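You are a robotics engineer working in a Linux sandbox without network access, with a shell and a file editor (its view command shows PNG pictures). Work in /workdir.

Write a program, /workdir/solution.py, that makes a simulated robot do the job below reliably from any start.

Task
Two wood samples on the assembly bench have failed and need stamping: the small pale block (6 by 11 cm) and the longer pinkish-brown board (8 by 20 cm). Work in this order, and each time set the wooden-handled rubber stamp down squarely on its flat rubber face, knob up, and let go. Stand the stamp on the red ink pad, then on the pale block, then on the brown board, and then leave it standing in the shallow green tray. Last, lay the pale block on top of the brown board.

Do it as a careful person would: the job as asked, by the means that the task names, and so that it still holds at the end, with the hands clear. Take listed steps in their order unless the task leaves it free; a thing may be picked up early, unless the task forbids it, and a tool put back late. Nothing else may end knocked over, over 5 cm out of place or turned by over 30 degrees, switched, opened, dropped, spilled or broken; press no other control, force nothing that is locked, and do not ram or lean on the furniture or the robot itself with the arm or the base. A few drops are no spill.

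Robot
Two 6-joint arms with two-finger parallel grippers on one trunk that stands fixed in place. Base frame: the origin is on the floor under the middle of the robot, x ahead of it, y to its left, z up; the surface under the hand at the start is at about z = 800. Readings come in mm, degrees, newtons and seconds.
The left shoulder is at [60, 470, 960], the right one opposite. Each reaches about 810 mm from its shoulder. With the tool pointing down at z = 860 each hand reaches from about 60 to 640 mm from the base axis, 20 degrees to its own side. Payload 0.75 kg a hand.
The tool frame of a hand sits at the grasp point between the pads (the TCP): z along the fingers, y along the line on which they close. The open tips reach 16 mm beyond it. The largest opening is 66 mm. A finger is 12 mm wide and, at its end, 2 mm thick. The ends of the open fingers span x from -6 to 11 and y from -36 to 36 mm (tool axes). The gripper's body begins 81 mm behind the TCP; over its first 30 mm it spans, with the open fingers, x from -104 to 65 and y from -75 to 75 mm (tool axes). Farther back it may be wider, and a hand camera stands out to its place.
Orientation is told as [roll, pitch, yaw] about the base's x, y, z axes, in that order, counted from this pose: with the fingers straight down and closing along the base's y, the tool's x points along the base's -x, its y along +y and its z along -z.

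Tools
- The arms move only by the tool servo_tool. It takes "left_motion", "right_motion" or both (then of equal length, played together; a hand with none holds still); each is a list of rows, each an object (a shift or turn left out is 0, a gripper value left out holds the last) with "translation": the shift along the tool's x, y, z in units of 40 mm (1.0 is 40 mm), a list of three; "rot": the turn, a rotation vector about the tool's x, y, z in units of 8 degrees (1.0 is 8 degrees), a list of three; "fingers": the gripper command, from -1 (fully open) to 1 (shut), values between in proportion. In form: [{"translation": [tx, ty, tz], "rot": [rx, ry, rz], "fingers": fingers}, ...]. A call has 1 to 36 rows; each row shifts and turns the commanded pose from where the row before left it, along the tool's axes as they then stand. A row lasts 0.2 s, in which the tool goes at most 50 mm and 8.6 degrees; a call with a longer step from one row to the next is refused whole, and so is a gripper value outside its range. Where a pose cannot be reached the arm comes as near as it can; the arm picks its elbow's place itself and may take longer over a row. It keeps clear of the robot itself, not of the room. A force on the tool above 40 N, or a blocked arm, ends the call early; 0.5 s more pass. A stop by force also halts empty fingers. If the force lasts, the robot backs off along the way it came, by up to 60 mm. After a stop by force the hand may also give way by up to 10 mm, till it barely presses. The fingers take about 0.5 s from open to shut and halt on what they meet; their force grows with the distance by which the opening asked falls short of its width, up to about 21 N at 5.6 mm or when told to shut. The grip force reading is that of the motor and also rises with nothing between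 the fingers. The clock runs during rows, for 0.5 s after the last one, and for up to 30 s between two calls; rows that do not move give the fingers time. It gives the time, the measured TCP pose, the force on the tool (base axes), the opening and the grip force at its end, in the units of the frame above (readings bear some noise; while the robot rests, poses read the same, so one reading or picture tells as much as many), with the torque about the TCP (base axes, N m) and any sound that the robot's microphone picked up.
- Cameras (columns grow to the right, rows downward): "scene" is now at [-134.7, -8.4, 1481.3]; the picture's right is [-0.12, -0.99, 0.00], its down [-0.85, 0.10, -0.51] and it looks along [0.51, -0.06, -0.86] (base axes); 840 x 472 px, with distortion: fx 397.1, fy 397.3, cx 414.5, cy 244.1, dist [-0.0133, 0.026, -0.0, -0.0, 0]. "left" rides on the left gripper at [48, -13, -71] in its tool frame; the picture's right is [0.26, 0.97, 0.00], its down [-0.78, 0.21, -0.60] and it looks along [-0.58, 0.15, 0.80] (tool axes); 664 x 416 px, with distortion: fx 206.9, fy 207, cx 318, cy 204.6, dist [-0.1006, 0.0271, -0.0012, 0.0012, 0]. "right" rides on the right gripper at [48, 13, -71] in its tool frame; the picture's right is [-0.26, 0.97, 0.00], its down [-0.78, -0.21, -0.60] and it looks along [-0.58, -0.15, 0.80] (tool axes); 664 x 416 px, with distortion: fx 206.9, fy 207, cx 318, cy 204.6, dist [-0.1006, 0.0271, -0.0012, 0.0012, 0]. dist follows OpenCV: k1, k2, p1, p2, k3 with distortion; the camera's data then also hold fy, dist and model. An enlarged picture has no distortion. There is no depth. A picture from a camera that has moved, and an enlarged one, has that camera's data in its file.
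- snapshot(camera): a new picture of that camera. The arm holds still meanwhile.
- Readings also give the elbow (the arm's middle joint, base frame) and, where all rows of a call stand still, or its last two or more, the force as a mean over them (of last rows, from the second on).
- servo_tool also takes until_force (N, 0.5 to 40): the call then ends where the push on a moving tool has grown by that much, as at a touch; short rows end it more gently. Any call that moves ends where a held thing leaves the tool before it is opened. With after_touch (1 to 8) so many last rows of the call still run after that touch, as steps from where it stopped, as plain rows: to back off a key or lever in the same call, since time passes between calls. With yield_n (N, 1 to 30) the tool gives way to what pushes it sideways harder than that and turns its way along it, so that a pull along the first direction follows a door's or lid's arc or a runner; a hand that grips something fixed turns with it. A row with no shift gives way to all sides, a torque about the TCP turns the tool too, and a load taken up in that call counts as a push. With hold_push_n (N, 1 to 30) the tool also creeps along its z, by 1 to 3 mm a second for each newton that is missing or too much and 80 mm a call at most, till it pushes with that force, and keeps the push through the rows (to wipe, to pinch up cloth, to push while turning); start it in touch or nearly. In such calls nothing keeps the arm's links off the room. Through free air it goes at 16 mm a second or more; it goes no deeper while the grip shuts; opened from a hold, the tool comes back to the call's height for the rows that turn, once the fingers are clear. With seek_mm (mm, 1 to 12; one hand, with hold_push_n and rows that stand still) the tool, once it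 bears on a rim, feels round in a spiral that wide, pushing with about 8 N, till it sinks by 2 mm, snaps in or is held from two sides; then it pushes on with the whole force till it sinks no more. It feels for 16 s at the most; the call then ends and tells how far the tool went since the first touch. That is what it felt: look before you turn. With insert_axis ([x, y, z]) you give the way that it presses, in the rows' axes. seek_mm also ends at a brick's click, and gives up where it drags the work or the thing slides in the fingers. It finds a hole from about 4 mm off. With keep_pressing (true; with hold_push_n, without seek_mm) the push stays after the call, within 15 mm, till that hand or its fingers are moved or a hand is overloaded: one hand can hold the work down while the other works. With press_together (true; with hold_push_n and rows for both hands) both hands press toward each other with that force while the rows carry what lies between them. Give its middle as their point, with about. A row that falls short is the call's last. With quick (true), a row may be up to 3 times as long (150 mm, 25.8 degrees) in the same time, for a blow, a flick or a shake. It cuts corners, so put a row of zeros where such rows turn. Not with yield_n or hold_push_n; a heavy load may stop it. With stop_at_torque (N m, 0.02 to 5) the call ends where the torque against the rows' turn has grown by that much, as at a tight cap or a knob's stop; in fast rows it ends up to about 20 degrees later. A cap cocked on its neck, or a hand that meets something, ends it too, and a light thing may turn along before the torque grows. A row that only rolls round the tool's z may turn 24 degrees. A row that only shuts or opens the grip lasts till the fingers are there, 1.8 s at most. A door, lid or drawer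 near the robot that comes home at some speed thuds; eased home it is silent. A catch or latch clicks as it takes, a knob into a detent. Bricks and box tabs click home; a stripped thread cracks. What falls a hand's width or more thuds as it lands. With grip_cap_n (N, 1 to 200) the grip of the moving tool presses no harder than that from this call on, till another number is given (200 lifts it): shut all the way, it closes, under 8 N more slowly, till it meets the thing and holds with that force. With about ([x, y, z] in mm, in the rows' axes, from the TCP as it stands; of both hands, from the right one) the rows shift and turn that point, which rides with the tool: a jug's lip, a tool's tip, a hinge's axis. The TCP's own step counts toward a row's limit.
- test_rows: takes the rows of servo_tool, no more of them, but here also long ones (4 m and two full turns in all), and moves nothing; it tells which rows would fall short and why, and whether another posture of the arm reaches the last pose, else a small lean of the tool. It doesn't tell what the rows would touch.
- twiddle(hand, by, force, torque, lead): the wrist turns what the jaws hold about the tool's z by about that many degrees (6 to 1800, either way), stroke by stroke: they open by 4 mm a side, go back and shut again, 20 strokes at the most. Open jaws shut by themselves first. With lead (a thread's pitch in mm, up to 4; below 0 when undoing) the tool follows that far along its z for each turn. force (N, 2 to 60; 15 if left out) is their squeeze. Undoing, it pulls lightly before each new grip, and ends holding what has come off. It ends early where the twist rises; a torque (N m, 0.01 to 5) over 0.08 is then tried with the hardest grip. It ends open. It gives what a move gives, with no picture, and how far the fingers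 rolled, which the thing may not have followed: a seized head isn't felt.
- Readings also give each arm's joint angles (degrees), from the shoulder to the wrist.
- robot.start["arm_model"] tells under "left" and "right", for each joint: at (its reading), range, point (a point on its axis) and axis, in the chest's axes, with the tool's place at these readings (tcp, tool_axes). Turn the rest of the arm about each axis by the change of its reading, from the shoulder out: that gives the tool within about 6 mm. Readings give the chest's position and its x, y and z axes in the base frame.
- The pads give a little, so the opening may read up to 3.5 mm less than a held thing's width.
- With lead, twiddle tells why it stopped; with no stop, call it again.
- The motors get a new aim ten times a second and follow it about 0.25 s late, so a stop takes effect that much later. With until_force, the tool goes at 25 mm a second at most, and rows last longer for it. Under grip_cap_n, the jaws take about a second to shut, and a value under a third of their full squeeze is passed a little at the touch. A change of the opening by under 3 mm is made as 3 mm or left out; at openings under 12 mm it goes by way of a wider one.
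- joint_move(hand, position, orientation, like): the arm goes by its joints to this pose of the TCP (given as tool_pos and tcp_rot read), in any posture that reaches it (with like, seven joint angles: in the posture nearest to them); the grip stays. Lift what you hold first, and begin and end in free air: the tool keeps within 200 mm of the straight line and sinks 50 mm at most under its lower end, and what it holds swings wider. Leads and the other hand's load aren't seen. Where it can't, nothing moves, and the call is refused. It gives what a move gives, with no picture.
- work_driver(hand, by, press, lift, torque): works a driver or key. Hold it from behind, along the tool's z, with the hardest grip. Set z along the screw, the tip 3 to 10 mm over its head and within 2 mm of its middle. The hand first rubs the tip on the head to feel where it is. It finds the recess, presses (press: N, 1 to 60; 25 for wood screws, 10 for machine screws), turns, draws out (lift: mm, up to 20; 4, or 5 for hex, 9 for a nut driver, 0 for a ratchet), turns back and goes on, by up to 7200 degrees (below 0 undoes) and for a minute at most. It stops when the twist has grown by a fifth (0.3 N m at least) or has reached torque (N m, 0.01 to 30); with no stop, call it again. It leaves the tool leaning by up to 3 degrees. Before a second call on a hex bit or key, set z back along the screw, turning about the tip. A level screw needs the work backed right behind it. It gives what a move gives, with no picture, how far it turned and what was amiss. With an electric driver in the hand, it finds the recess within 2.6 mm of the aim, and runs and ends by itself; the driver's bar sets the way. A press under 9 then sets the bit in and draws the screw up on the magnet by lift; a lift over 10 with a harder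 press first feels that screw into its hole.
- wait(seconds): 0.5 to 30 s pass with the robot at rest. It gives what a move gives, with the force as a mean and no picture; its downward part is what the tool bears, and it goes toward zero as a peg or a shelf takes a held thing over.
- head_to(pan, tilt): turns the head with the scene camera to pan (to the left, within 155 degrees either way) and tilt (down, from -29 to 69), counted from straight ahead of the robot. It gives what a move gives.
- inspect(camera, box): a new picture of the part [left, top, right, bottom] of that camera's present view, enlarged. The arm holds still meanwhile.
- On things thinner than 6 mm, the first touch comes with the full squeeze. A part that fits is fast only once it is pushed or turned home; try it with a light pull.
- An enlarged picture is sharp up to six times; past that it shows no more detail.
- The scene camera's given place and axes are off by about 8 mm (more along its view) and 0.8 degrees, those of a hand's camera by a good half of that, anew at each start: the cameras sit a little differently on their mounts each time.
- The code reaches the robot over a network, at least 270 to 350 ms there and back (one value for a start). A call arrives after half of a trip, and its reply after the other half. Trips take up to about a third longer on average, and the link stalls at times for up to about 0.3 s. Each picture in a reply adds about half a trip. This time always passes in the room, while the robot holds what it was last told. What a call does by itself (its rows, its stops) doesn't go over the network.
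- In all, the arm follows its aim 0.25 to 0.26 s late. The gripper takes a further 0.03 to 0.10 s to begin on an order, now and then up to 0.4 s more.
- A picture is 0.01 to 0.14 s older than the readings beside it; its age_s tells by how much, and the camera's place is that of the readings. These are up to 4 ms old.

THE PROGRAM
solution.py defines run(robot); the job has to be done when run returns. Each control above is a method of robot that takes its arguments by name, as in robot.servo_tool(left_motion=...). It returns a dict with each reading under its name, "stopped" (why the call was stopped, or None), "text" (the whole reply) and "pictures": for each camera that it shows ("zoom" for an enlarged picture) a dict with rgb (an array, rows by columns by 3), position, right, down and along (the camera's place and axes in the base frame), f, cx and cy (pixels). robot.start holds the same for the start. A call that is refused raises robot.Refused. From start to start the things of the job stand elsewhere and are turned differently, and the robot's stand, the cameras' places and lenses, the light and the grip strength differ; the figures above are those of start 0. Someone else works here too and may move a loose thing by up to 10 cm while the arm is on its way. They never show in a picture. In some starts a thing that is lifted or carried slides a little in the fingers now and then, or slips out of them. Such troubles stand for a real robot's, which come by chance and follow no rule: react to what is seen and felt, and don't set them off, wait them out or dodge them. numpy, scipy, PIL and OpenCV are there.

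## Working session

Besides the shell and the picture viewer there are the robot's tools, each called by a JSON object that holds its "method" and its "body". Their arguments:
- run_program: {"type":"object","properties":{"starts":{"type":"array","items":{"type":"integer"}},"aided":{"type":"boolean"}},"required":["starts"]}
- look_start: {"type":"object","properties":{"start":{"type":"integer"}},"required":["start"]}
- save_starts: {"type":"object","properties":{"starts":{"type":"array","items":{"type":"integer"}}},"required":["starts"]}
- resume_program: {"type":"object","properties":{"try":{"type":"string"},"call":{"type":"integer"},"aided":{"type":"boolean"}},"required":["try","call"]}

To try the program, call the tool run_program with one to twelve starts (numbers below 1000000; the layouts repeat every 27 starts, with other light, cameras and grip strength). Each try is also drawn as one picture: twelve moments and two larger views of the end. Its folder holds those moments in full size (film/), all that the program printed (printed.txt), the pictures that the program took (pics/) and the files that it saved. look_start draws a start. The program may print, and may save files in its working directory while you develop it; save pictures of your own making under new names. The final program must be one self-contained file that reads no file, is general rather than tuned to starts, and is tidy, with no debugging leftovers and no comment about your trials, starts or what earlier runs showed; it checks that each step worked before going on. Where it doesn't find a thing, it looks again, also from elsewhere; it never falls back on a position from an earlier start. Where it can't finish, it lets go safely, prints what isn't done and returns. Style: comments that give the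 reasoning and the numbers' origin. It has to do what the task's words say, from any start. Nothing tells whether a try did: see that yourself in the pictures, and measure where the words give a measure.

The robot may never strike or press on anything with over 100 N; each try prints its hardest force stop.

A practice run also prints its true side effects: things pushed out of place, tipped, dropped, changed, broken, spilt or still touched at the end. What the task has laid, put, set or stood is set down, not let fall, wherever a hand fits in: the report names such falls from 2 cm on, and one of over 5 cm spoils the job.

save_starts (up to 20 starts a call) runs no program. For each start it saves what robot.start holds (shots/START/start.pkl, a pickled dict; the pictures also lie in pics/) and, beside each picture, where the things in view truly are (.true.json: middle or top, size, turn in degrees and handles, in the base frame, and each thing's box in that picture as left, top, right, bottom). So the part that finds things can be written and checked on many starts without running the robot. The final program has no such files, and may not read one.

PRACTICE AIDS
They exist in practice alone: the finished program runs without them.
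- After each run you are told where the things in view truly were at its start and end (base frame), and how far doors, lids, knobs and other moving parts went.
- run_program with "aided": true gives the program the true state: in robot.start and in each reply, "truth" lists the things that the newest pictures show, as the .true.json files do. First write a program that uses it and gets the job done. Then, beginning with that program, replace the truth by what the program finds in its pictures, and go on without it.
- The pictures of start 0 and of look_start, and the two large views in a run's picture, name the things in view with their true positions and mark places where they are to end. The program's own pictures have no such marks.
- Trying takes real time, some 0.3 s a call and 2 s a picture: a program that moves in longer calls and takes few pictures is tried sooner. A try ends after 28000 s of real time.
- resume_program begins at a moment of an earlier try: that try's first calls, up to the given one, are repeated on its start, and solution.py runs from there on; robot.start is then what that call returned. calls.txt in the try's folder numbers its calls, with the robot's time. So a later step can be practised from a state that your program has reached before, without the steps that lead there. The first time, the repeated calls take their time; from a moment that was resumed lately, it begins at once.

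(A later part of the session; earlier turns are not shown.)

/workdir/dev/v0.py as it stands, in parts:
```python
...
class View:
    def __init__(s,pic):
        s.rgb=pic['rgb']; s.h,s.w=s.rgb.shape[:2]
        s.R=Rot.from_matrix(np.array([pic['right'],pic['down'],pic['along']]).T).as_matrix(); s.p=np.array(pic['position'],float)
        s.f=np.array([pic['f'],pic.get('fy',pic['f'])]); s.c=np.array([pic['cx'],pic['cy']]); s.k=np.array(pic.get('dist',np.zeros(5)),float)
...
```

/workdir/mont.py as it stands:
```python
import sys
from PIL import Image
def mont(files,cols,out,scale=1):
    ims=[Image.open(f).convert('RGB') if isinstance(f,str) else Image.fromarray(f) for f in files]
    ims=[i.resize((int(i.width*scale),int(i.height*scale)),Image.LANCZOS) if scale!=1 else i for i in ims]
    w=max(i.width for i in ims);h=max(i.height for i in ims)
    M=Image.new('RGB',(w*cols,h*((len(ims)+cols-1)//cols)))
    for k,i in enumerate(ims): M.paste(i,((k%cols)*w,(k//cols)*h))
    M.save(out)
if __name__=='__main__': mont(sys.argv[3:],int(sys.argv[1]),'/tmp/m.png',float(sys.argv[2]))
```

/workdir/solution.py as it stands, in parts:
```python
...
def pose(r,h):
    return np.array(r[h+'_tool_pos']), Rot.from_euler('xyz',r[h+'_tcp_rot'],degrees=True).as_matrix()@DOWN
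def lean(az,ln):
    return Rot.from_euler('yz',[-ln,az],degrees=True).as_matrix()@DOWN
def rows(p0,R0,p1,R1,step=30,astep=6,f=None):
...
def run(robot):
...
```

View /tmp/m.png

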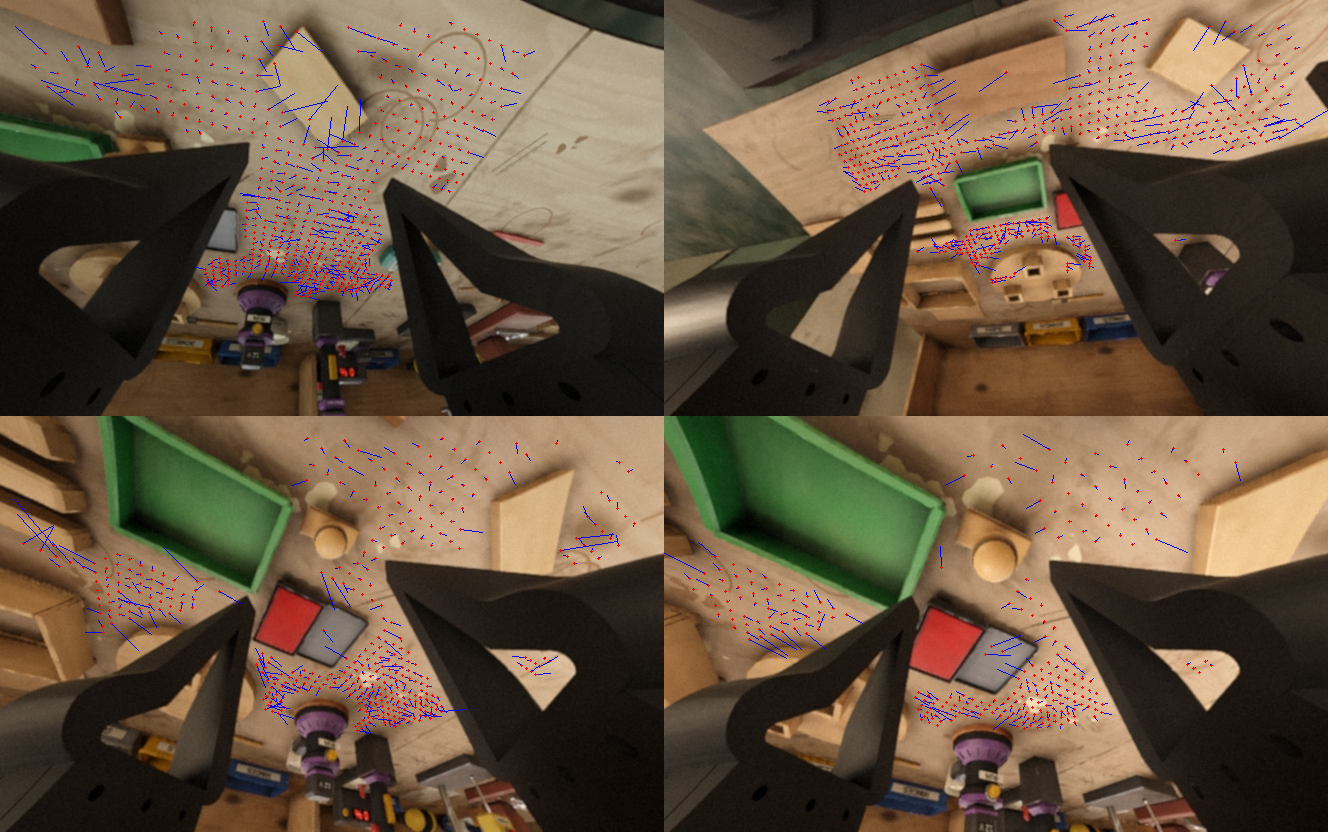

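```bash
cd /workdir; python3 - <<'E'
s=open('solution.py').read().split('def run(robot):')[0]
s+='''def run(robot):
    log=[('start',robot.start)]
    cmd={h:pose(robot.start,h) for h in ('left','right')}
    def go(h,p,R,tag,f=None,**kw):
        p=np.array(p,float)
        r=robot.servo_tool(**{h+'_motion':rows(*cmd[h],p,R,f=f)},**kw)
        cmd[h]=(p,R); log.append((tag,r)); return r
    go('left',[220,470,1080],lean(0,0),'parkL')
    go('right',[220,-470,1080],lean(0,0),'parkR')
    robot.head_to(pan=3,tilt=51)
    r=robot.snapshot(camera='scene'); log.append(('scene',r))
    pic=r['pictures']['scene']; f=pic['f']
    T={t['name']:t for t in r['truth'] if 'centre' in t}
    for a in (-.54,0,.54):
        for b in (-.15,.15):
            box=[pic['cx']+f*(a-.28),pic['cy']+f*(b-.157),pic['cx']+f*(a+.28),pic['cy']+f*(b+.157)]
            log.append(('tile',robot.inspect(camera='scene',box=[int(x) for x in box])))
    K=np.array(T['rubber stamp']['handles'][0])
    h='left' if K[1]>0 else 'right'; sh=np.array([60,470 if h=='left' else -470])
    az=np.degrees(np.arctan2(*(K[:2]-sh)[::-1]))
    for w in (66,45,30,0,66):
        go(h,*cmd[h],'w',f=1-w/33); log.append((f'fing{w}',robot.snapshot(camera=h)))
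    for da,ln,back in ((0,20,130),(0,20,50),(30,45,50),(30,45,25),(30,45,90)):
        R=lean(az+da,ln)
        go(h,K-back*R[:,2],R,'near')
        log.append(('snap',robot.snapshot(camera=h)))
        if back==25: log.append(('zoom',robot.inspect(camera=h,box=[210,10,450,230])))
    go(h,cmd[h][0]+[0,0,50],cmd[h][1],'up')
    pickle.dump(log,open('log.pkl','wb'))
'''
open('solution.py','w').write(s)
E
```

```text
(no output)
```

{"method": "run_program", "body": {"starts": [1,8,12,19,22], "aided": true}}

```text
start 1: the program ran to its end; ended at 35 s after 32 calls; force stops 0; side effects: none; picture: runs/005_start1/film.png
truly, at the start (base frame, mm): rubber stamp middle [461.0, 138.0, 839.0], turned -173.0 degrees; ink pad top [636.0, 219.0, 814.0], turned -155.0 degrees; ash test piece middle [495.0, 259.0, 809.0], turned 110.0 degrees; walnut sample board middle [400.0, 47.0, 815.0], turned 0.0 degrees; kit tray top [430.0, -106.0, 804.0], turned -146.0 degrees; kit tray middle [430.0, -106.0, 815.0], turned -146.0 degrees; abrasives drawer middle [440.0, 95.0, 668.0], slid to 0.0 (shut 0.0, open 312.0); ink pad middle [651.0, 186.0, 808.0], turned -155.0 degrees
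truly, at the end (base frame, mm): rubber stamp middle [461.0, 138.0, 839.0], turned -173.0 degrees; ink pad top [636.0, 219.0, 814.0], turned -155.0 degrees; ash test piece middle [495.0, 259.0, 809.0], turned 110.0 degrees; walnut sample board middle [400.0, 47.0, 815.0], turned 0.0 degrees; kit tray top [430.0, -106.0, 804.0], turned -146.0 degrees; ink pad middle [651.0, 186.0, 808.0], turned -155.0 degrees; kit tray middle [430.0, -106.0, 815.0], turned -146.0 degrees; abrasives drawer middle [440.0, 95.0, 668.0], slid to 0.0 (shut 0.0, open 312.0); palm sander run button middle [788.0, 90.0, 900.0], slid to -0.0 (shut 0.0, open 5.0); stool leg middle [550.0, -470.0, 814.0], turned -90.0 degrees; sander battery middle [830.0, 90.0, 934.0], turned -90.0 degrees
truly, parts that move: abrasives drawer slides from 0 (shut) to 312 (open) mm: 0 at the start, 0 to 0 on the way, 0 at the end; palm sander run button slides from 0 (shut) to 5 (open) mm: -0 at the start, -0 to -0 on the way, -0 at the end; cordless driver trigger slides from 0 (shut) to 5 (open) mm: -0 at the start, -0 to -0 on the way, -0 at the end; palm sander pad turns from 0 (shut) to 360 (open) degrees: 0 at the start, 0 to 0 on the way, 0 at the end

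start 8: the program ran to its end; ended at 36 s after 32 calls; force stops 0; side effects: none; picture: runs/005_start8/film.png
truly, at the start (base frame, mm): rubber stamp middle [438.0, 131.0, 839.0], turned 124.0 degrees; ink pad top [603.0, 50.0, 814.0], turned 26.0 degrees; ash test piece middle [426.0, 353.0, 809.0], turned -43.0 degrees; walnut sample board middle [269.0, -15.0, 815.0], turned 105.0 degrees; kit tray top [546.0, -126.0, 804.0], turned -166.0 degrees; moisture meter power button middle [570.0, 600.0, 836.0], slid to -0.0 (shut 0.0, open 5.0); carpenter pencil middle [475.0, 627.0, 803.0], turned -92.0 degrees; kit tray middle [546.0, -126.0, 815.0], turned -166.0 degrees; moisture meter middle [570.0, 622.0, 814.0], turned 0.0 degrees; ink pad middle [587.0, 83.0, 808.0], turned 26.0 degrees; cordless driver trigger middle [797.0, 310.0, 948.0], slid to -0.0 (shut 0.0, open 5.0); driver battery middle [820.0, 310.0, 1039.0], turned -90.0 degrees; palm sander run button middle [738.0, 140.0, 900.0], slid to -0.0 (shut 0.0, open 5.0); cordless driver direction slider middle [820.0, 286.0, 978.0], slid to -0.0 (shut 0.0, open 12.0); cordless driver middle [820.0, 310.0, 925.0], turned -90.0 degrees; sander battery middle [780.0, 140.0, 934.0], turned -90.0 degrees
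truly, at the end (base frame, mm): rubber stamp middle [438.0, 131.0, 839.0], turned 124.0 degrees; ink pad top [603.0, 50.0, 814.0], turned 26.0 degrees; ash test piece middle [426.0, 353.0, 809.0], turned -43.0 degrees; walnut sample board middle [269.0, -15.0, 815.0], turned 105.0 degrees; kit tray top [546.0, -126.0, 804.0], turned -166.0 degrees; ink pad middle [587.0, 83.0, 808.0], turned 26.0 degrees; abrasives drawer middle [390.0, 145.0, 668.0], slid to 0.0 (shut 0.0, open 312.0); kit tray middle [546.0, -126.0, 815.0], turned -166.0 degrees; palm sander run button middle [738.0, 140.0, 900.0], slid to -0.0 (shut 0.0, open 5.0); stool leg middle [500.0, -420.0, 814.0], turned -90.0 degrees; sander battery middle [780.0, 140.0, 934.0], turned -90.0 degrees; stool leg middle [550.0, -420.0, 814.0], turned -90.0 degrees; palm sander middle [807.0, 140.0, 863.0], turned -90.0 degrees; palm sander pad middle [780.0, 140.0, 806.0], turned to 0.0 degrees (shut 0.0, open 360.0); cordless driver trigger middle [797.0, 310.0, 948.0], slid to -0.0 (shut 0.0, open 5.0)
truly, parts that move: moisture meter power button slides from 0 (shut) to 5 (open) mm: -0 at the start, -0 to -0 on the way, -0 at the end; cordless driver trigger slides from 0 (shut) to 5 (open) mm: -0 at the start, -0 to -0 on the way, -0 at the end; palm sander run button slides from 0 (shut) to 5 (open) mm: -0 at the start, -0 to -0 on the way, -0 at the end; cordless driver direction slider slides from 0 (shut) to 12 (open) mm: -0 at the start, -0 to -0 on the way, -0 at the end; abrasives drawer slides from 0 (shut) to 312 (open) mm: 0 at the start, 0 to 0 on the way, 0 at the end; palm sander pad turns from 0 (shut) to 360 (open) degrees: 0 at the start, 0 to 0 on the way, 0 at the end

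start 12: the program ran to its end; ended at 35 s after 32 calls; force stops 0; side effects: none; picture: runs/005_start12/film.png
truly, at the start (base frame, mm): rubber stamp middle [380.0, -14.0, 839.0], turned -44.0 degrees; ink pad top [609.0, 43.0, 814.0], turned 24.0 degrees; ash test piece middle [308.0, 207.0, 809.0], turned 53.0 degrees; walnut sample board middle [351.0, -147.0, 815.0], turned 165.0 degrees; kit tray top [471.0, -282.0, 804.0], turned -179.0 degrees; kit tray middle [471.0, -282.0, 815.0], turned -179.0 degrees; stool leg middle [500.0, -470.0, 814.0], turned -90.0 degrees; stool leg middle [550.0, -470.0, 814.0], turned -90.0 degrees; abrasives drawer middle [390.0, 95.0, 668.0], slid to 0.0 (shut 0.0, open 312.0); ink pad middle [594.0, 76.0, 808.0], turned 24.0 degrees; stool leg middle [600.0, -470.0, 814.0], turned -90.0 degrees
truly, at the end (base frame, mm): rubber stamp middle [380.0, -14.0, 839.0], turned -44.0 degrees; ink pad top [609.0, 43.0, 814.0], turned 24.0 degrees; ash test piece middle [308.0, 207.0, 809.0], turned 53.0 degrees; walnut sample board middle [351.0, -147.0, 815.0], turned 165.0 degrees; kit tray top [471.0, -282.0, 804.0], turned -179.0 degrees; kit tray middle [471.0, -282.0, 815.0], turned -179.0 degrees; ink pad middle [594.0, 76.0, 808.0], turned 24.0 degrees; abrasives drawer middle [390.0, 95.0, 668.0], slid to 0.0 (shut 0.0, open 312.0); carpenter pencil middle [475.0, 577.0, 803.0], turned -92.0 degrees; palm sander run button middle [738.0, 90.0, 900.0], slid to -0.0 (shut 0.0, open 5.0); moisture meter power button middle [570.0, 450.0, 836.0], slid to -0.0 (shut 0.0, open 5.0); stool leg middle [500.0, -470.0, 814.0], turned -90.0 degrees; moisture meter middle [570.0, 472.0, 814.0],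 turned 0.0 degrees; sander battery middle [780.0, 90.0, 934.0], turned -90.0 degrees
truly, parts that move: abrasives drawer slides from 0 (shut) to 312 (open) mm: 0 at the start, 0 to 0 on the way, 0 at the end; moisture meter power button slides from 0 (shut) to 5 (open) mm: -0 at the start, -0 to -0 on the way, -0 at the end; clamps drawer slides from 0 (shut) to 312 (open) mm: 0 at the start, 0 to 0 on the way, 0 at the end; palm sander run button slides from 0 (shut) to 5 (open) mm: -0 at the start, -0 to -0 on the way, -0 at the end; palm sander pad turns from 0 (shut) to 360 (open) degrees: 0 at the start, 0 to 0 on the way, 0 at the end

start 19: the program ran to its end; ended at 36 s after 32 calls; force stops 0; side effects: none; picture: runs/005_start19/film.png
truly, at the start (base frame, mm): rubber stamp middle [459.0, -13.0, 839.0], turned -14.0 degrees; ink pad top [580.0, -42.0, 814.0], turned -2.0 degrees; ash test piece middle [448.0, 88.0, 809.0], turned 151.0 degrees; walnut sample board middle [400.0, -92.0, 815.0], turned 0.0 degrees; kit tray top [548.0, -230.0, 804.0], turned 177.0 degrees; kit tray middle [548.0, -230.0, 815.0], turned 177.0 degrees; ink pad middle [581.0, -6.0, 808.0], turned -2.0 degrees; stool leg middle [550.0, -420.0, 814.0], turned -90.0 degrees; abrasives drawer middle [440.0, 145.0, 668.0], slid to 0.0 (shut 0.0, open 312.0); stool leg middle [600.0, -420.0, 814.0], turned -90.0 degrees; stool leg middle [650.0, -420.0, 814.0], turned -90.0 degrees; clamps drawer middle [440.0, -385.0, 668.0], slid to 0.0 (shut 0.0, open 312.0)
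truly, at the end (base frame, mm): rubber stamp middle [459.0, -13.0, 839.0], turned -14.0 degrees; ink pad top [580.0, -42.0, 814.0], turned -2.0 degrees; ash test piece middle [448.0, 88.0, 809.0], turned 151.0 degrees; walnut sample board middle [400.0, -92.0, 815.0], turned 0.0 degrees; kit tray top [548.0, -230.0, 804.0], turned 177.0 degrees; ink pad middle [581.0, -6.0, 808.0], turned -2.0 degrees; kit tray middle [548.0, -230.0, 815.0], turned 177.0 degrees; abrasives drawer middle [440.0, 145.0, 668.0], slid to 0.0 (shut 0.0, open 312.0); stool leg middle [550.0, -420.0, 814.0], turned -90.0 degrees; stool leg middle [600.0, -420.0, 814.0], turned -90.0 degrees; palm sander run button middle [788.0, 140.0, 900.0], slid to -0.0 (shut 0.0, open 5.0); stool leg middle [650.0, -420.0, 814.0], turned -90.0 degrees; clamps drawer middle [440.0, -385.0, 668.0], slid to 0.0 (shut 0.0, open 312.0); sander battery middle [830.0, 140.0, 934.0], turned -90.0 degrees; carpenter pencil middle [525.0, 627.0, 803.0], turned -92.0 degrees
truly, parts that move: abrasives drawer slides from 0 (shut) to 312 (open) mm: 0 at the start, 0 to 0 on the way, 0 at the end; clamps drawer slides from 0 (shut) to 312 (open) mm: 0 at the start, 0 to 0 on the way, 0 at the end; palm sander run button slides from 0 (shut) to 5 (open) mm: -0 at the start, -0 to -0 on the way, -0 at the end; palm sander pad turns from 0 (shut) to 360 (open) degrees: 0 at the start, 0 to 0 on the way, 0 at the end

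start 22: the program ran to its end; ended at 36 s after 32 calls; force stops 0; side effects: none; picture: runs/005_start22/film.png
truly, at the start (base frame, mm): rubber stamp middle [412.0, 251.0, 839.0], turned 28.0 degrees; ink pad top [636.0, 217.0, 814.0], turned 61.0 degrees; ash test piece middle [429.0, 370.0, 809.0], turned 33.0 degrees; walnut sample board middle [302.0, 159.0, 815.0], turned 101.0 degrees; kit tray top [426.0, -62.0, 804.0], turned 97.0 degrees; kit tray middle [426.0, -62.0, 815.0], turned 97.0 degrees; carpenter pencil middle [475.0, 627.0, 803.0], turned -92.0 degrees; moisture meter power button middle [570.0, 679.0, 836.0], slid to -0.0 (shut 0.0, open 5.0); moisture meter middle [570.0, 701.0, 814.0], turned 0.0 degrees; bits drawer middle [390.0, 675.0, 668.0], slid to 0.0 (shut 0.0, open 312.0); ink pad middle [604.0, 234.0, 808.0], turned 61.0 degrees
truly, at the end (base frame, mm): rubber stamp middle [412.0, 251.0, 839.0], turned 28.0 degrees; ink pad top [636.0, 217.0, 814.0], turned 61.0 degrees; ash test piece middle [429.0, 370.0, 809.0], turned 33.0 degrees; walnut sample board middle [302.0, 159.0, 815.0], turned 101.0 degrees; kit tray top [426.0, -62.0, 804.0], turned 97.0 degrees; ink pad middle [604.0, 234.0, 808.0], turned 61.0 degrees; abrasives drawer middle [390.0, 145.0, 668.0], slid to 0.0 (shut 0.0, open 312.0); kit tray middle [426.0, -62.0, 815.0], turned 97.0 degrees; stool leg middle [500.0, -420.0, 814.0], turned -90.0 degrees; palm sander run button middle [738.0, 140.0, 900.0], slid to -0.0 (shut 0.0, open 5.0); carpenter pencil middle [475.0, 627.0, 803.0], turned -92.0 degrees; stool leg middle [550.0, -420.0, 814.0], turned -90.0 degrees; sander battery middle [780.0, 140.0, 934.0], turned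 -90.0 degrees; cordless driver trigger middle [797.0, 310.0, 948.0], slid to -0.0 (shut 0.0, open 5.0)
truly, parts that move: moisture meter power button slides from 0 (shut) to 5 (open) mm: -0 at the start, -0 to -0 on the way, -0 at the end; bits drawer slides from 0 (shut) to 312 (open) mm: 0 at the start, 0 to 0 on the way, 0 at the end; abrasives drawer slides from 0 (shut) to 312 (open) mm: 0 at the start, 0 to 0 on the way, 0 at the end; palm sander run button slides from 0 (shut) to 5 (open) mm: -0 at the start, -0 to -0 on the way, -0 at the end; cordless driver trigger slides from 0 (shut) to 5 (open) mm: -0 at the start, -0 to -0 on the way, -0 at the end; cordless driver direction slider slides from 0 (shut) to 12 (open) mm: -0 at the start, -0 to -0 on the way, -0 at the end; palm sander pad turns from 0 (shut) to 360 (open) degrees: 0 at the start, 0 to 0 on the way, 0 at the end
```

```bash
cd /workdir; cat > dev/t3.py <<'E'
from v0 import *
import sys; sys.path.insert(0,'.')
from mont import mont
def mosaic(tiles):
    f=1500.; W,H=2460,920; canvas=np.zeros((H,W,3),np.uint8)
    for t in tiles:
        s=f/t['f']; A=np.array([[s,0,W/2-s*t['cx']],[0,s,H/2-s*t['cy']]])
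        cv2.warpAffine(t['rgb'],A,(W,H),dst=canvas,flags=cv2.INTER_LINEAR,borderMode=cv2.BORDER_TRANSPARENT)
    return dict(tiles[0],rgb=canvas,f=f,cx=W/2,cy=H/2)
if __name__=='__main__':
    out=[]
    for s in (8,19):
        log=pickle.load(open(f'runs/005_start{s}/log.pkl','rb'))
        out.append(mosaic([r['pictures']['zoom'] for t,r in log if t=='tile'])['rgb'])
    mont(out,1,'/tmp/m.png',0.65)
E
python3 dev/t3.py
```

```text
(no output)
```

View /tmp/m.png

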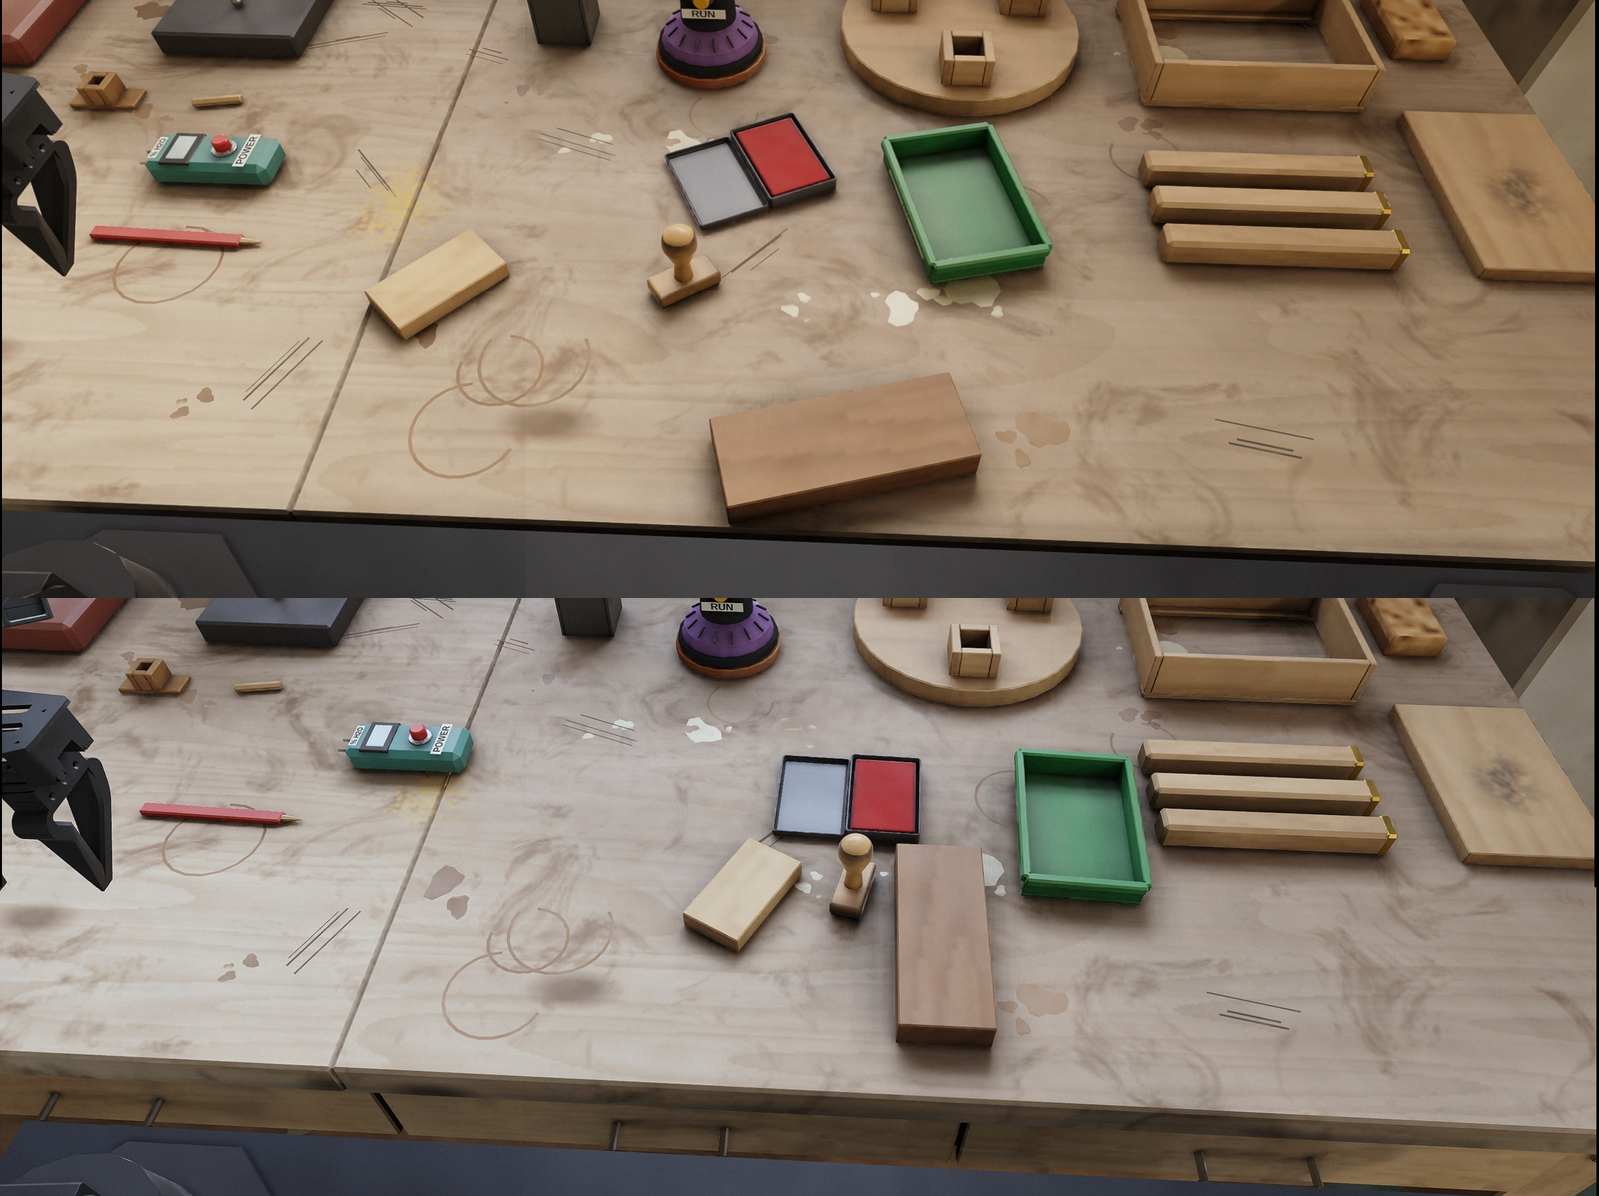

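```bash
cd /workdir; cat > dev/t4.py <<'E'
from v0 import *
import sys; sys.path.insert(0,'.')
from mont import mont
out=[]
for s in (1,8,12,22):
    log=pickle.load(open(f'runs/005_start{s}/log.pkl','rb'))
    out+=[r['pictures']['zoom']['rgb'] for t,r in log if t=='zoom']
mont(out,4,'/tmp/m.png',1)
out=[list(r['pictures'].values())[0]['rgb'] for t,r in log if t.startswith('fing')][:4]
print([r['left_gripper_width'] for t,r in log if t=='w'])
mont(out,2,'/tmp/m2.png',1)
E
python3 dev/t4.py
```

```text
[65.9, 44.9, 30.0, 0.0, 65.7]
```

View /tmp/m.png

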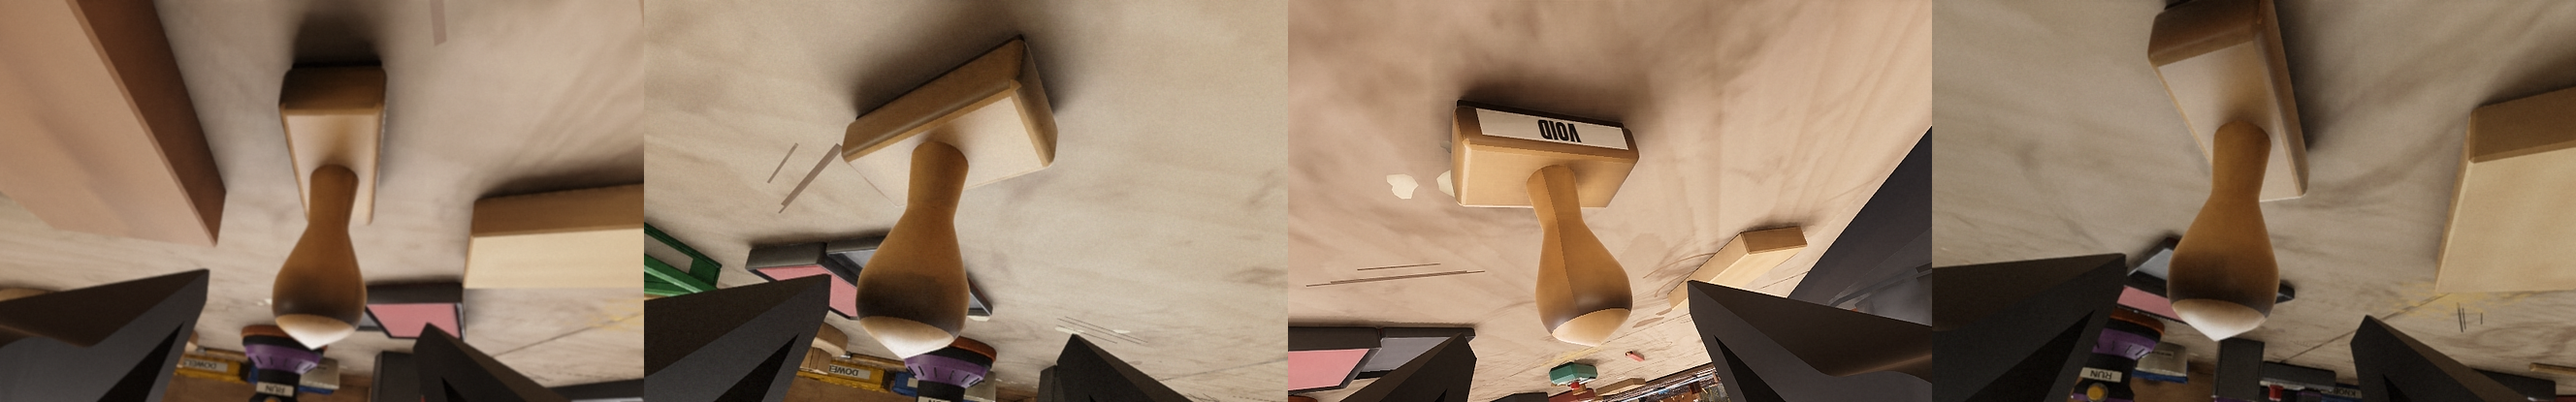

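View /tmp/m2.png

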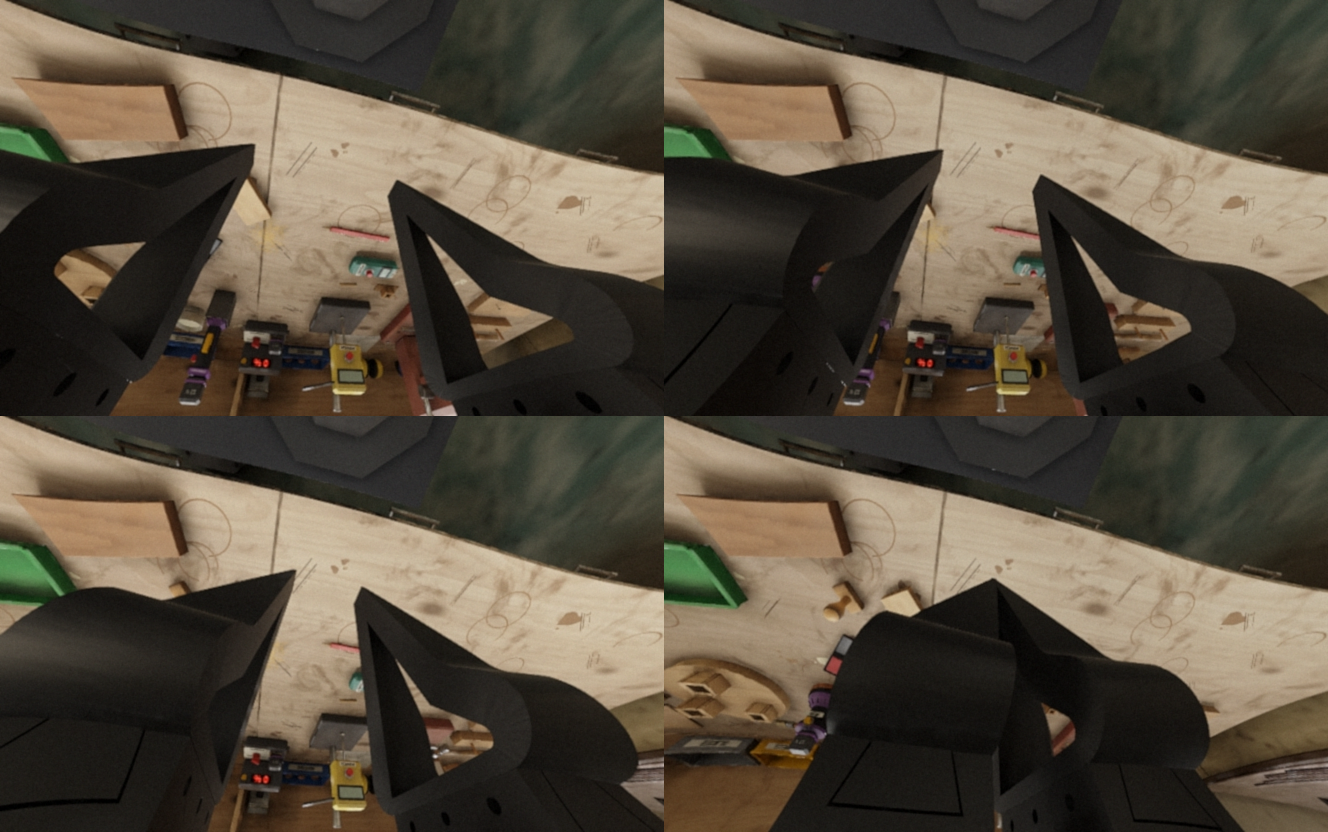

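```bash
mkdir -p /workdir/src; cd /workdir; cat > src/a_geometry.py <<'E'
import itertools
from collections import namedtuple

import cv2
import numpy as np
from scipy.optimize import least_squares
from scipy.spatial.transform import Rotation

# ---------------------------------------------------------------------------
# Poses: 4 x 4 matrices, in mm and degrees
# ---------------------------------------------------------------------------

BENCH_Z = 800.0
DOWN = np.diag([-1.0, 1.0, -1.0])  # the tool's axes at roll = pitch = yaw = 0


def pose(position=(0, 0, 0), axes=None):
    matrix = np.eye(4)
    matrix[:3, 3] = position
    if axes is not None:
        matrix[:3, :3] = axes
    return matrix


def turn(vector):
    return Rotation.from_rotvec(vector, degrees=True).as_matrix()


def turn_vector(axes):
    return Rotation.from_matrix(axes).as_rotvec(degrees=True)


def upright(x, y, z, yaw):
    return pose((x, y, z), turn((0, 0, yaw)))


def inverse(matrix):
    return np.linalg.inv(matrix)


def apply(matrix, points):
    return np.asarray(points) @ matrix[:3, :3].T + matrix[:3, 3]


def nudged(matrix, step):
    """The pose shifted by step[:3] and turned about its own origin by step[3:], in base axes."""
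    step = np.append(step, np.zeros(6 - len(step)))
    return pose(matrix[:3, 3] + step[:3], turn(step[3:]) @ matrix[:3, :3])


def step_between(start, end):
    """The step that `nudged` needs to get from start to end."""
    return np.append(end[:3, 3] - start[:3, 3], turn_vector(end[:3, :3] @ start[:3, :3].T))


def yaw_of(matrix):
    return np.degrees(np.arctan2(matrix[1, 0], matrix[0, 0]))


def tilt_of(matrix):
    return np.degrees(np.arccos(np.clip(matrix[2, 2], -1, 1)))


def norm(vectors):
    return np.linalg.norm(vectors, axis=-1)


def unit(vectors):
    return vectors / (norm(vectors)[..., None] + 1e-9)

E
cat > src/b_shapes.py <<'E'

# ---------------------------------------------------------------------------
# Shapes: unions of convex parts, with the origin in the middle of the underside
# ---------------------------------------------------------------------------

def rectangle(length, width, z):
    return np.array([(i * length / 2, j * width / 2, z) for i in (-1, 1) for j in (-1, 1)])


def slab(length, width, low, high, bevel):
    """Corners of a box with bevelled edges."""
    cut = 2 * bevel
    return np.vstack([rectangle(length - cut, width - cut, z) for z in (low, high)]
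                     + [rectangle(length - a, width - b, z) for a, b in ((cut, 0), (0, cut))
                        for z in (low + bevel, high - bevel)])


def turned_part(profile):
    """Corners of a part turned on a lathe; the profile lists (height, radius)."""
    angles = np.radians(np.arange(0, 360, 15))
    return np.array([(r * np.cos(a), r * np.sin(a), z) for z, r in profile for a in angles])


# parts: front to back as seen from above; face: a flat face whose rim shows as well;
# size: length, width and height of the surface that a thing can stand on;
# tint: how its colour differs from the bench's, see View.tint.
Shape = namedtuple("Shape", "name parts face size tint")

STAMP = Shape("stamp",
              [turned_part([(38, 7), (50, 11), (58, 14.4), (64, 15), (72, 12), (78, 0.1)]),
               turned_part([(18, 9), (38, 7)]),
               np.vstack([slab(62, 32, 3, 18, 2), rectangle(58, 28, 0)])],
              None, (62, 32, 78), None)
PAD = Shape("ink pad", [rectangle(96, 58, 14)], None, (96, 58, 14), None)
BLOCK = Shape("pale block", [slab(110, 60, 0, 18, 1)], rectangle(109, 59, 17.5), (110, 60, 18), None)
BOARD = Shape("brown board", [slab(200, 80, 0, 30, 1)], rectangle(199, 79, 29.5), (200, 80, 30), None)
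TRAY = Shape("green tray", [slab(170, 110, 0, 30, 2)], rectangle(156, 96, 29), (154, 94, 4), None)


def flatten(points, eye, towards):
    """The points as a pinhole camera at the eye, aimed at `towards`, would picture them."""
    along = unit(towards - eye)
    across = unit(np.cross(along, (0.6, 0.8, 0.01)))
    local = (points - eye) @ np.array([across, np.cross(along, across), along]).T
    return np.float32(1000 * local[:, :2] / np.maximum(local[:, 2:], 1e-3))


def rim(corners, eye, count):
    """Evenly spread points on the outline of a convex part, and the outline's direction there."""
    flat = flatten(corners, eye, eye + unit(corners - eye).mean(0))
    order = cv2.convexHull(flat, returnPoints=False).ravel()
    order = np.append(order, order[0])
    walked = np.append(0, np.cumsum(norm(np.diff(unit(corners[order] - eye), axis=0))))
    stations = (np.arange(count) + 0.5) / count * walked[-1]
    points = np.stack([np.interp(stations, walked, corners[order, k]) for k in range(3)], -1)
    return points, unit(np.diff(corners[order], axis=0))[np.searchsorted(walked, stations) - 1]


def outline(shape, eye, count):
    """Points and directions of the edges that show from the eye, all in the shape's frame."""
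    middle = np.vstack(shape.parts).mean(0)
    hulls = [cv2.convexHull(flatten(part, eye, middle)) for part in shape.parts]
    lengths = np.array([cv2.arcLength(hull, True) for hull in hulls])
    found = []
    for index, part in enumerate(shape.parts):
        points, directions = rim(part, eye, max(4, int(count * lengths[index] / lengths.sum())))
        free = np.array([all(cv2.pointPolygonTest(hull, tuple(map(float, spot)), True) < -2
                             for other, hull in enumerate(hulls) if other != index)
                         for spot in flatten(points, eye, middle)])
        found.append((points[free], directions[free]))
    if shape.face is not None:
        found.append(rim(shape.face, eye, count // 2))
    return [np.vstack(column) for column in zip(*found)]

E
cat > src/c_views.py <<'E'

# ---------------------------------------------------------------------------
# Pictures, and fitting shapes to their edges
# ---------------------------------------------------------------------------

def blur(image, sigma):
    return cv2.GaussianBlur(image, (0, 0), sigma)


def sample(image, pixels):
    return cv2.remap(image, np.float32(pixels), None, cv2.INTER_LINEAR)


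class View:
    """A picture with its lens, the camera's pose and a mask of the pixels that are of use."""

    def __init__(self, picture):
        self.rgb = np.ascontiguousarray(picture["rgb"])
        axes = np.array([picture["right"], picture["down"], picture["along"]]).T
        self.pose = pose(picture["position"], Rotation.from_matrix(axes).as_matrix())
        self.focal = np.array([picture["f"], picture.get("fy", picture["f"])])
        self.centre = np.array([picture["cx"], picture["cy"]])
        self.distortion = picture.get("dist", np.zeros(5))
        self.clear = np.zeros(self.rgb.shape[:2], np.uint8)
        self.clear[4:-4, 4:-4] = 1
        # Wood on wood differs more in hue than in lightness, so hue counts double.
        self.lab = cv2.cvtColor(np.float32(self.rgb) / 255, cv2.COLOR_RGB2Lab) * np.float32([1, 2, 2])

    @property
    def eye(self):
        return self.pose[:3, 3]

    def project(self, points):
        """Pixels of points in the base frame; what lies behind the camera lands far outside."""
        local = (points - self.eye) @ self.pose[:3, :3]
        depth = np.maximum(local[..., 2], 0.2 * np.hypot(local[..., 0], local[..., 1]) + 1e-6)
        x, y = local[..., 0] / depth, local[..., 1] / depth
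        if np.any(self.distortion):
            k1, k2, p1, p2, k3 = self.distortion
            r2 = np.minimum(x * x + y * y, 9)
            gain = 1 + r2 * (k1 + r2 * (k2 + r2 * k3))
            x, y = (x * gain + 2 * p1 * x * y + p2 * (r2 + 2 * x * x),
                    y * gain + 2 * p2 * x * y + p1 * (r2 + 2 * y * y))
        return np.stack([x, y], -1) * self.focal + self.centre

    def without(self, parts, margin=4):
        """The mask of useful pixels, less what these convex parts cover."""
        mask = self.clear.copy()
        for part in parts:
            polygon = [np.int32(self.project(rim(part, self.eye, 120)[0]))]
            cv2.fillPoly(mask, polygon, 0)
            cv2.polylines(mask, polygon, True, 0, 2 * margin)
        return mask

    def normals(self, points, directions):
        tangent = unit(self.project(points + 0.1 * directions) - self.project(points))
        return tangent[:, ::-1] * (1, -1)

    def edges_near(self, pixels, normals, reach):
        """Offset along each normal of the strongest edge within reach, and its strength."""
        offsets = np.arange(-reach - 3, reach + 3.25, 0.5)
        line = pixels[:, None] + offsets[:, None] * normals[:, None]
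        tangents = (normals[:, ::-1] * (1, -1))[:, None]
        profile = sum(sample(self.lab, line + k * tangents) for k in (-2, -1, 0, 1, 2)) / 5
        profile = cv2.GaussianBlur(profile, (9, 1), 1.5)
        slope = norm(profile[:, 2:] - profile[:, :-2])[:, 4:-4]
        offsets = offsets[5:-5]
        inner = slope[:, 1:-1]
        peaks = inner * (inner >= slope[:, :-2]) * (inner >= slope[:, 2:])
        # Of two like edges the nearer is meant; the root keeps a bold stray one from winning.
        best = np.argmax(np.sqrt(peaks) * np.exp(-0.5 * (offsets[1:-1] / reach) ** 2), axis=1)
        rows = np.arange(len(pixels))
        before, peak, after = slope[rows, best], slope[rows, best + 1], slope[rows, best + 2]
        fraction = 0.5 * (before - after) / np.minimum(before - 2 * peak + after, -1e-6)
        return offsets[best + 1] + 0.5 * np.clip(fraction, -1, 1), peaks[rows, best]


# support: share of the visible outline that lies on an edge; seen: share that is in view.
Fit = namedtuple("Fit", "pose support seen")
EDGE_STRENGTH = 1.5  # Lab units a pixel: above the cameras' grain and most of the wood's figure


def fit_edges(view, edges, guess, spread, reaches, mask=None):
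    """Moves a pose till the edges, given by edges(eye), lie on those of the picture.

    spread is how far each of the six components may plausibly differ from the guess;
    reaches are the pixel distances within which edges are sought, round after round.
    """
    mask = view.clear if mask is None else mask
    stiffness = np.diag(1 / np.square(np.maximum(spread, 1e-3)))
    current = guess
    for reach in reaches:
        points, directions = edges(apply(inverse(current), view.eye))
        pixels = view.project(apply(current, points))
        shown = sample(mask, pixels[None])[0] > 0
        if shown.sum() < 12:
            return Fit(guess, 0.0, 0.0)
        points, pixels = points[shown], pixels[shown]
        normals = view.normals(apply(current, points), directions[shown] @ current[:3, :3].T)
        offsets, strengths = view.edges_near(pixels, normals, reach)
        slopes = np.stack([np.sum((view.project(apply(nudged(current, 0.01 * axis), points)) - pixels)
                                  * normals, -1) / 0.01 for axis in np.eye(6)], -1)
        strayed, step = step_between(guess, current), np.zeros(6)
        for width in np.geomspace(reach, max(0.7, reach / 4), 6):
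            misses = offsets - slopes @ step
            # Neighbouring points share their errors, so about 40 of them count as independent.
            weights = (np.minimum(strengths / (2 * EDGE_STRENGTH), 1) / (1 + (misses / width) ** 2) ** 2
                       * 40 / len(shown) / max(0.5, reach / 4) ** 2)
            step = np.linalg.solve((slopes.T * weights) @ slopes + stiffness,
                                   (slopes.T * weights) @ offsets - stiffness @ strayed)
        current = nudged(current, step)
    agrees = (np.abs(offsets - slopes @ step) < 1.5) & (strengths > EDGE_STRENGTH)
    return Fit(current, agrees.mean(), shown.mean())


def fit_shape(view, shape, guess, spread, slack, mask=None):
    """Fits a shape whose outline lies within about slack mm of the guess."""
    pixels = slack * view.focal[0] / norm(guess[:3, 3] - view.eye)
    reaches = np.round(np.geomspace(max(pixels, 3), 3, 5))
    return fit_edges(view, lambda eye: outline(shape, eye, 200), guess, spread, reaches, mask)

E
cat > dev/common.py <<'E'
import glob,pickle,time,sys,json,os
sys.path.insert(0,'/workdir')
from mont import mont
for f in sorted(glob.glob('/workdir/src/*.py')): exec(compile(open(f).read(),f,'exec'))
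np.set_printoptions(precision=2,suppress=True,linewidth=160)
def draw(view,items,scale=1,im=None):
    im=cv2.resize(view.rgb,None,fx=scale,fy=scale,interpolation=cv2.INTER_CUBIC) if im is None else im
    for shape,P in items:
        pts,_=outline(shape,apply(inverse(P),view.eye),160)
        for u in view.project(apply(P,pts)): cv2.circle(im,tuple(np.int32((u+.5)*scale)),1,(0,60,255),-1)
    return im
E
cat > dev/f1.py <<'E'
from common import *
# finger edges: bundle adjustment over openings and starts
log=pickle.load(open('runs/005_start22/log.pkl','rb'))
def toolpose(r,h): return pose(r[h+'_tool_pos'],Rotation.from_euler('xyz',r[h+'_tcp_rot'],degrees=True).as_matrix()@DOWN)
def views(log):
    out=[]
    for (t0,r0),(t,r) in zip(log,log[1:]):
        if t.startswith('fing'):
            h=list(r['pictures'])[0]; v=View(r['pictures'][h]); v.pose=inverse(toolpose(r0,h))@v.pose; out.append((v,r0[h+'_gripper_width'],h))
    return out
if __name__=='__main__':
    vs=views(log); print(vs[0][0].pose)
    mont([cv2.resize(v.rgb[120:300,200:480],None,fx=3,fy=3,interpolation=cv2.INTER_CUBIC)**0.6*9 for v,w,h in []] or [np.uint8(255*(cv2.resize(v.rgb[130:250,220:440],None,fx=3,fy=3,interpolation=cv2.INTER_CUBIC)/255.)**0.5) for v,w,h in vs[:4]],2,'/tmp/m.png')
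E
python3 dev/f1.py
```

```text
[[  0.26  -0.78  -0.58  48.27]
 [  0.97   0.21   0.15 -12.6 ]
 [  0.    -0.6    0.8  -70.15]
 [  0.     0.     0.     1.  ]]
```

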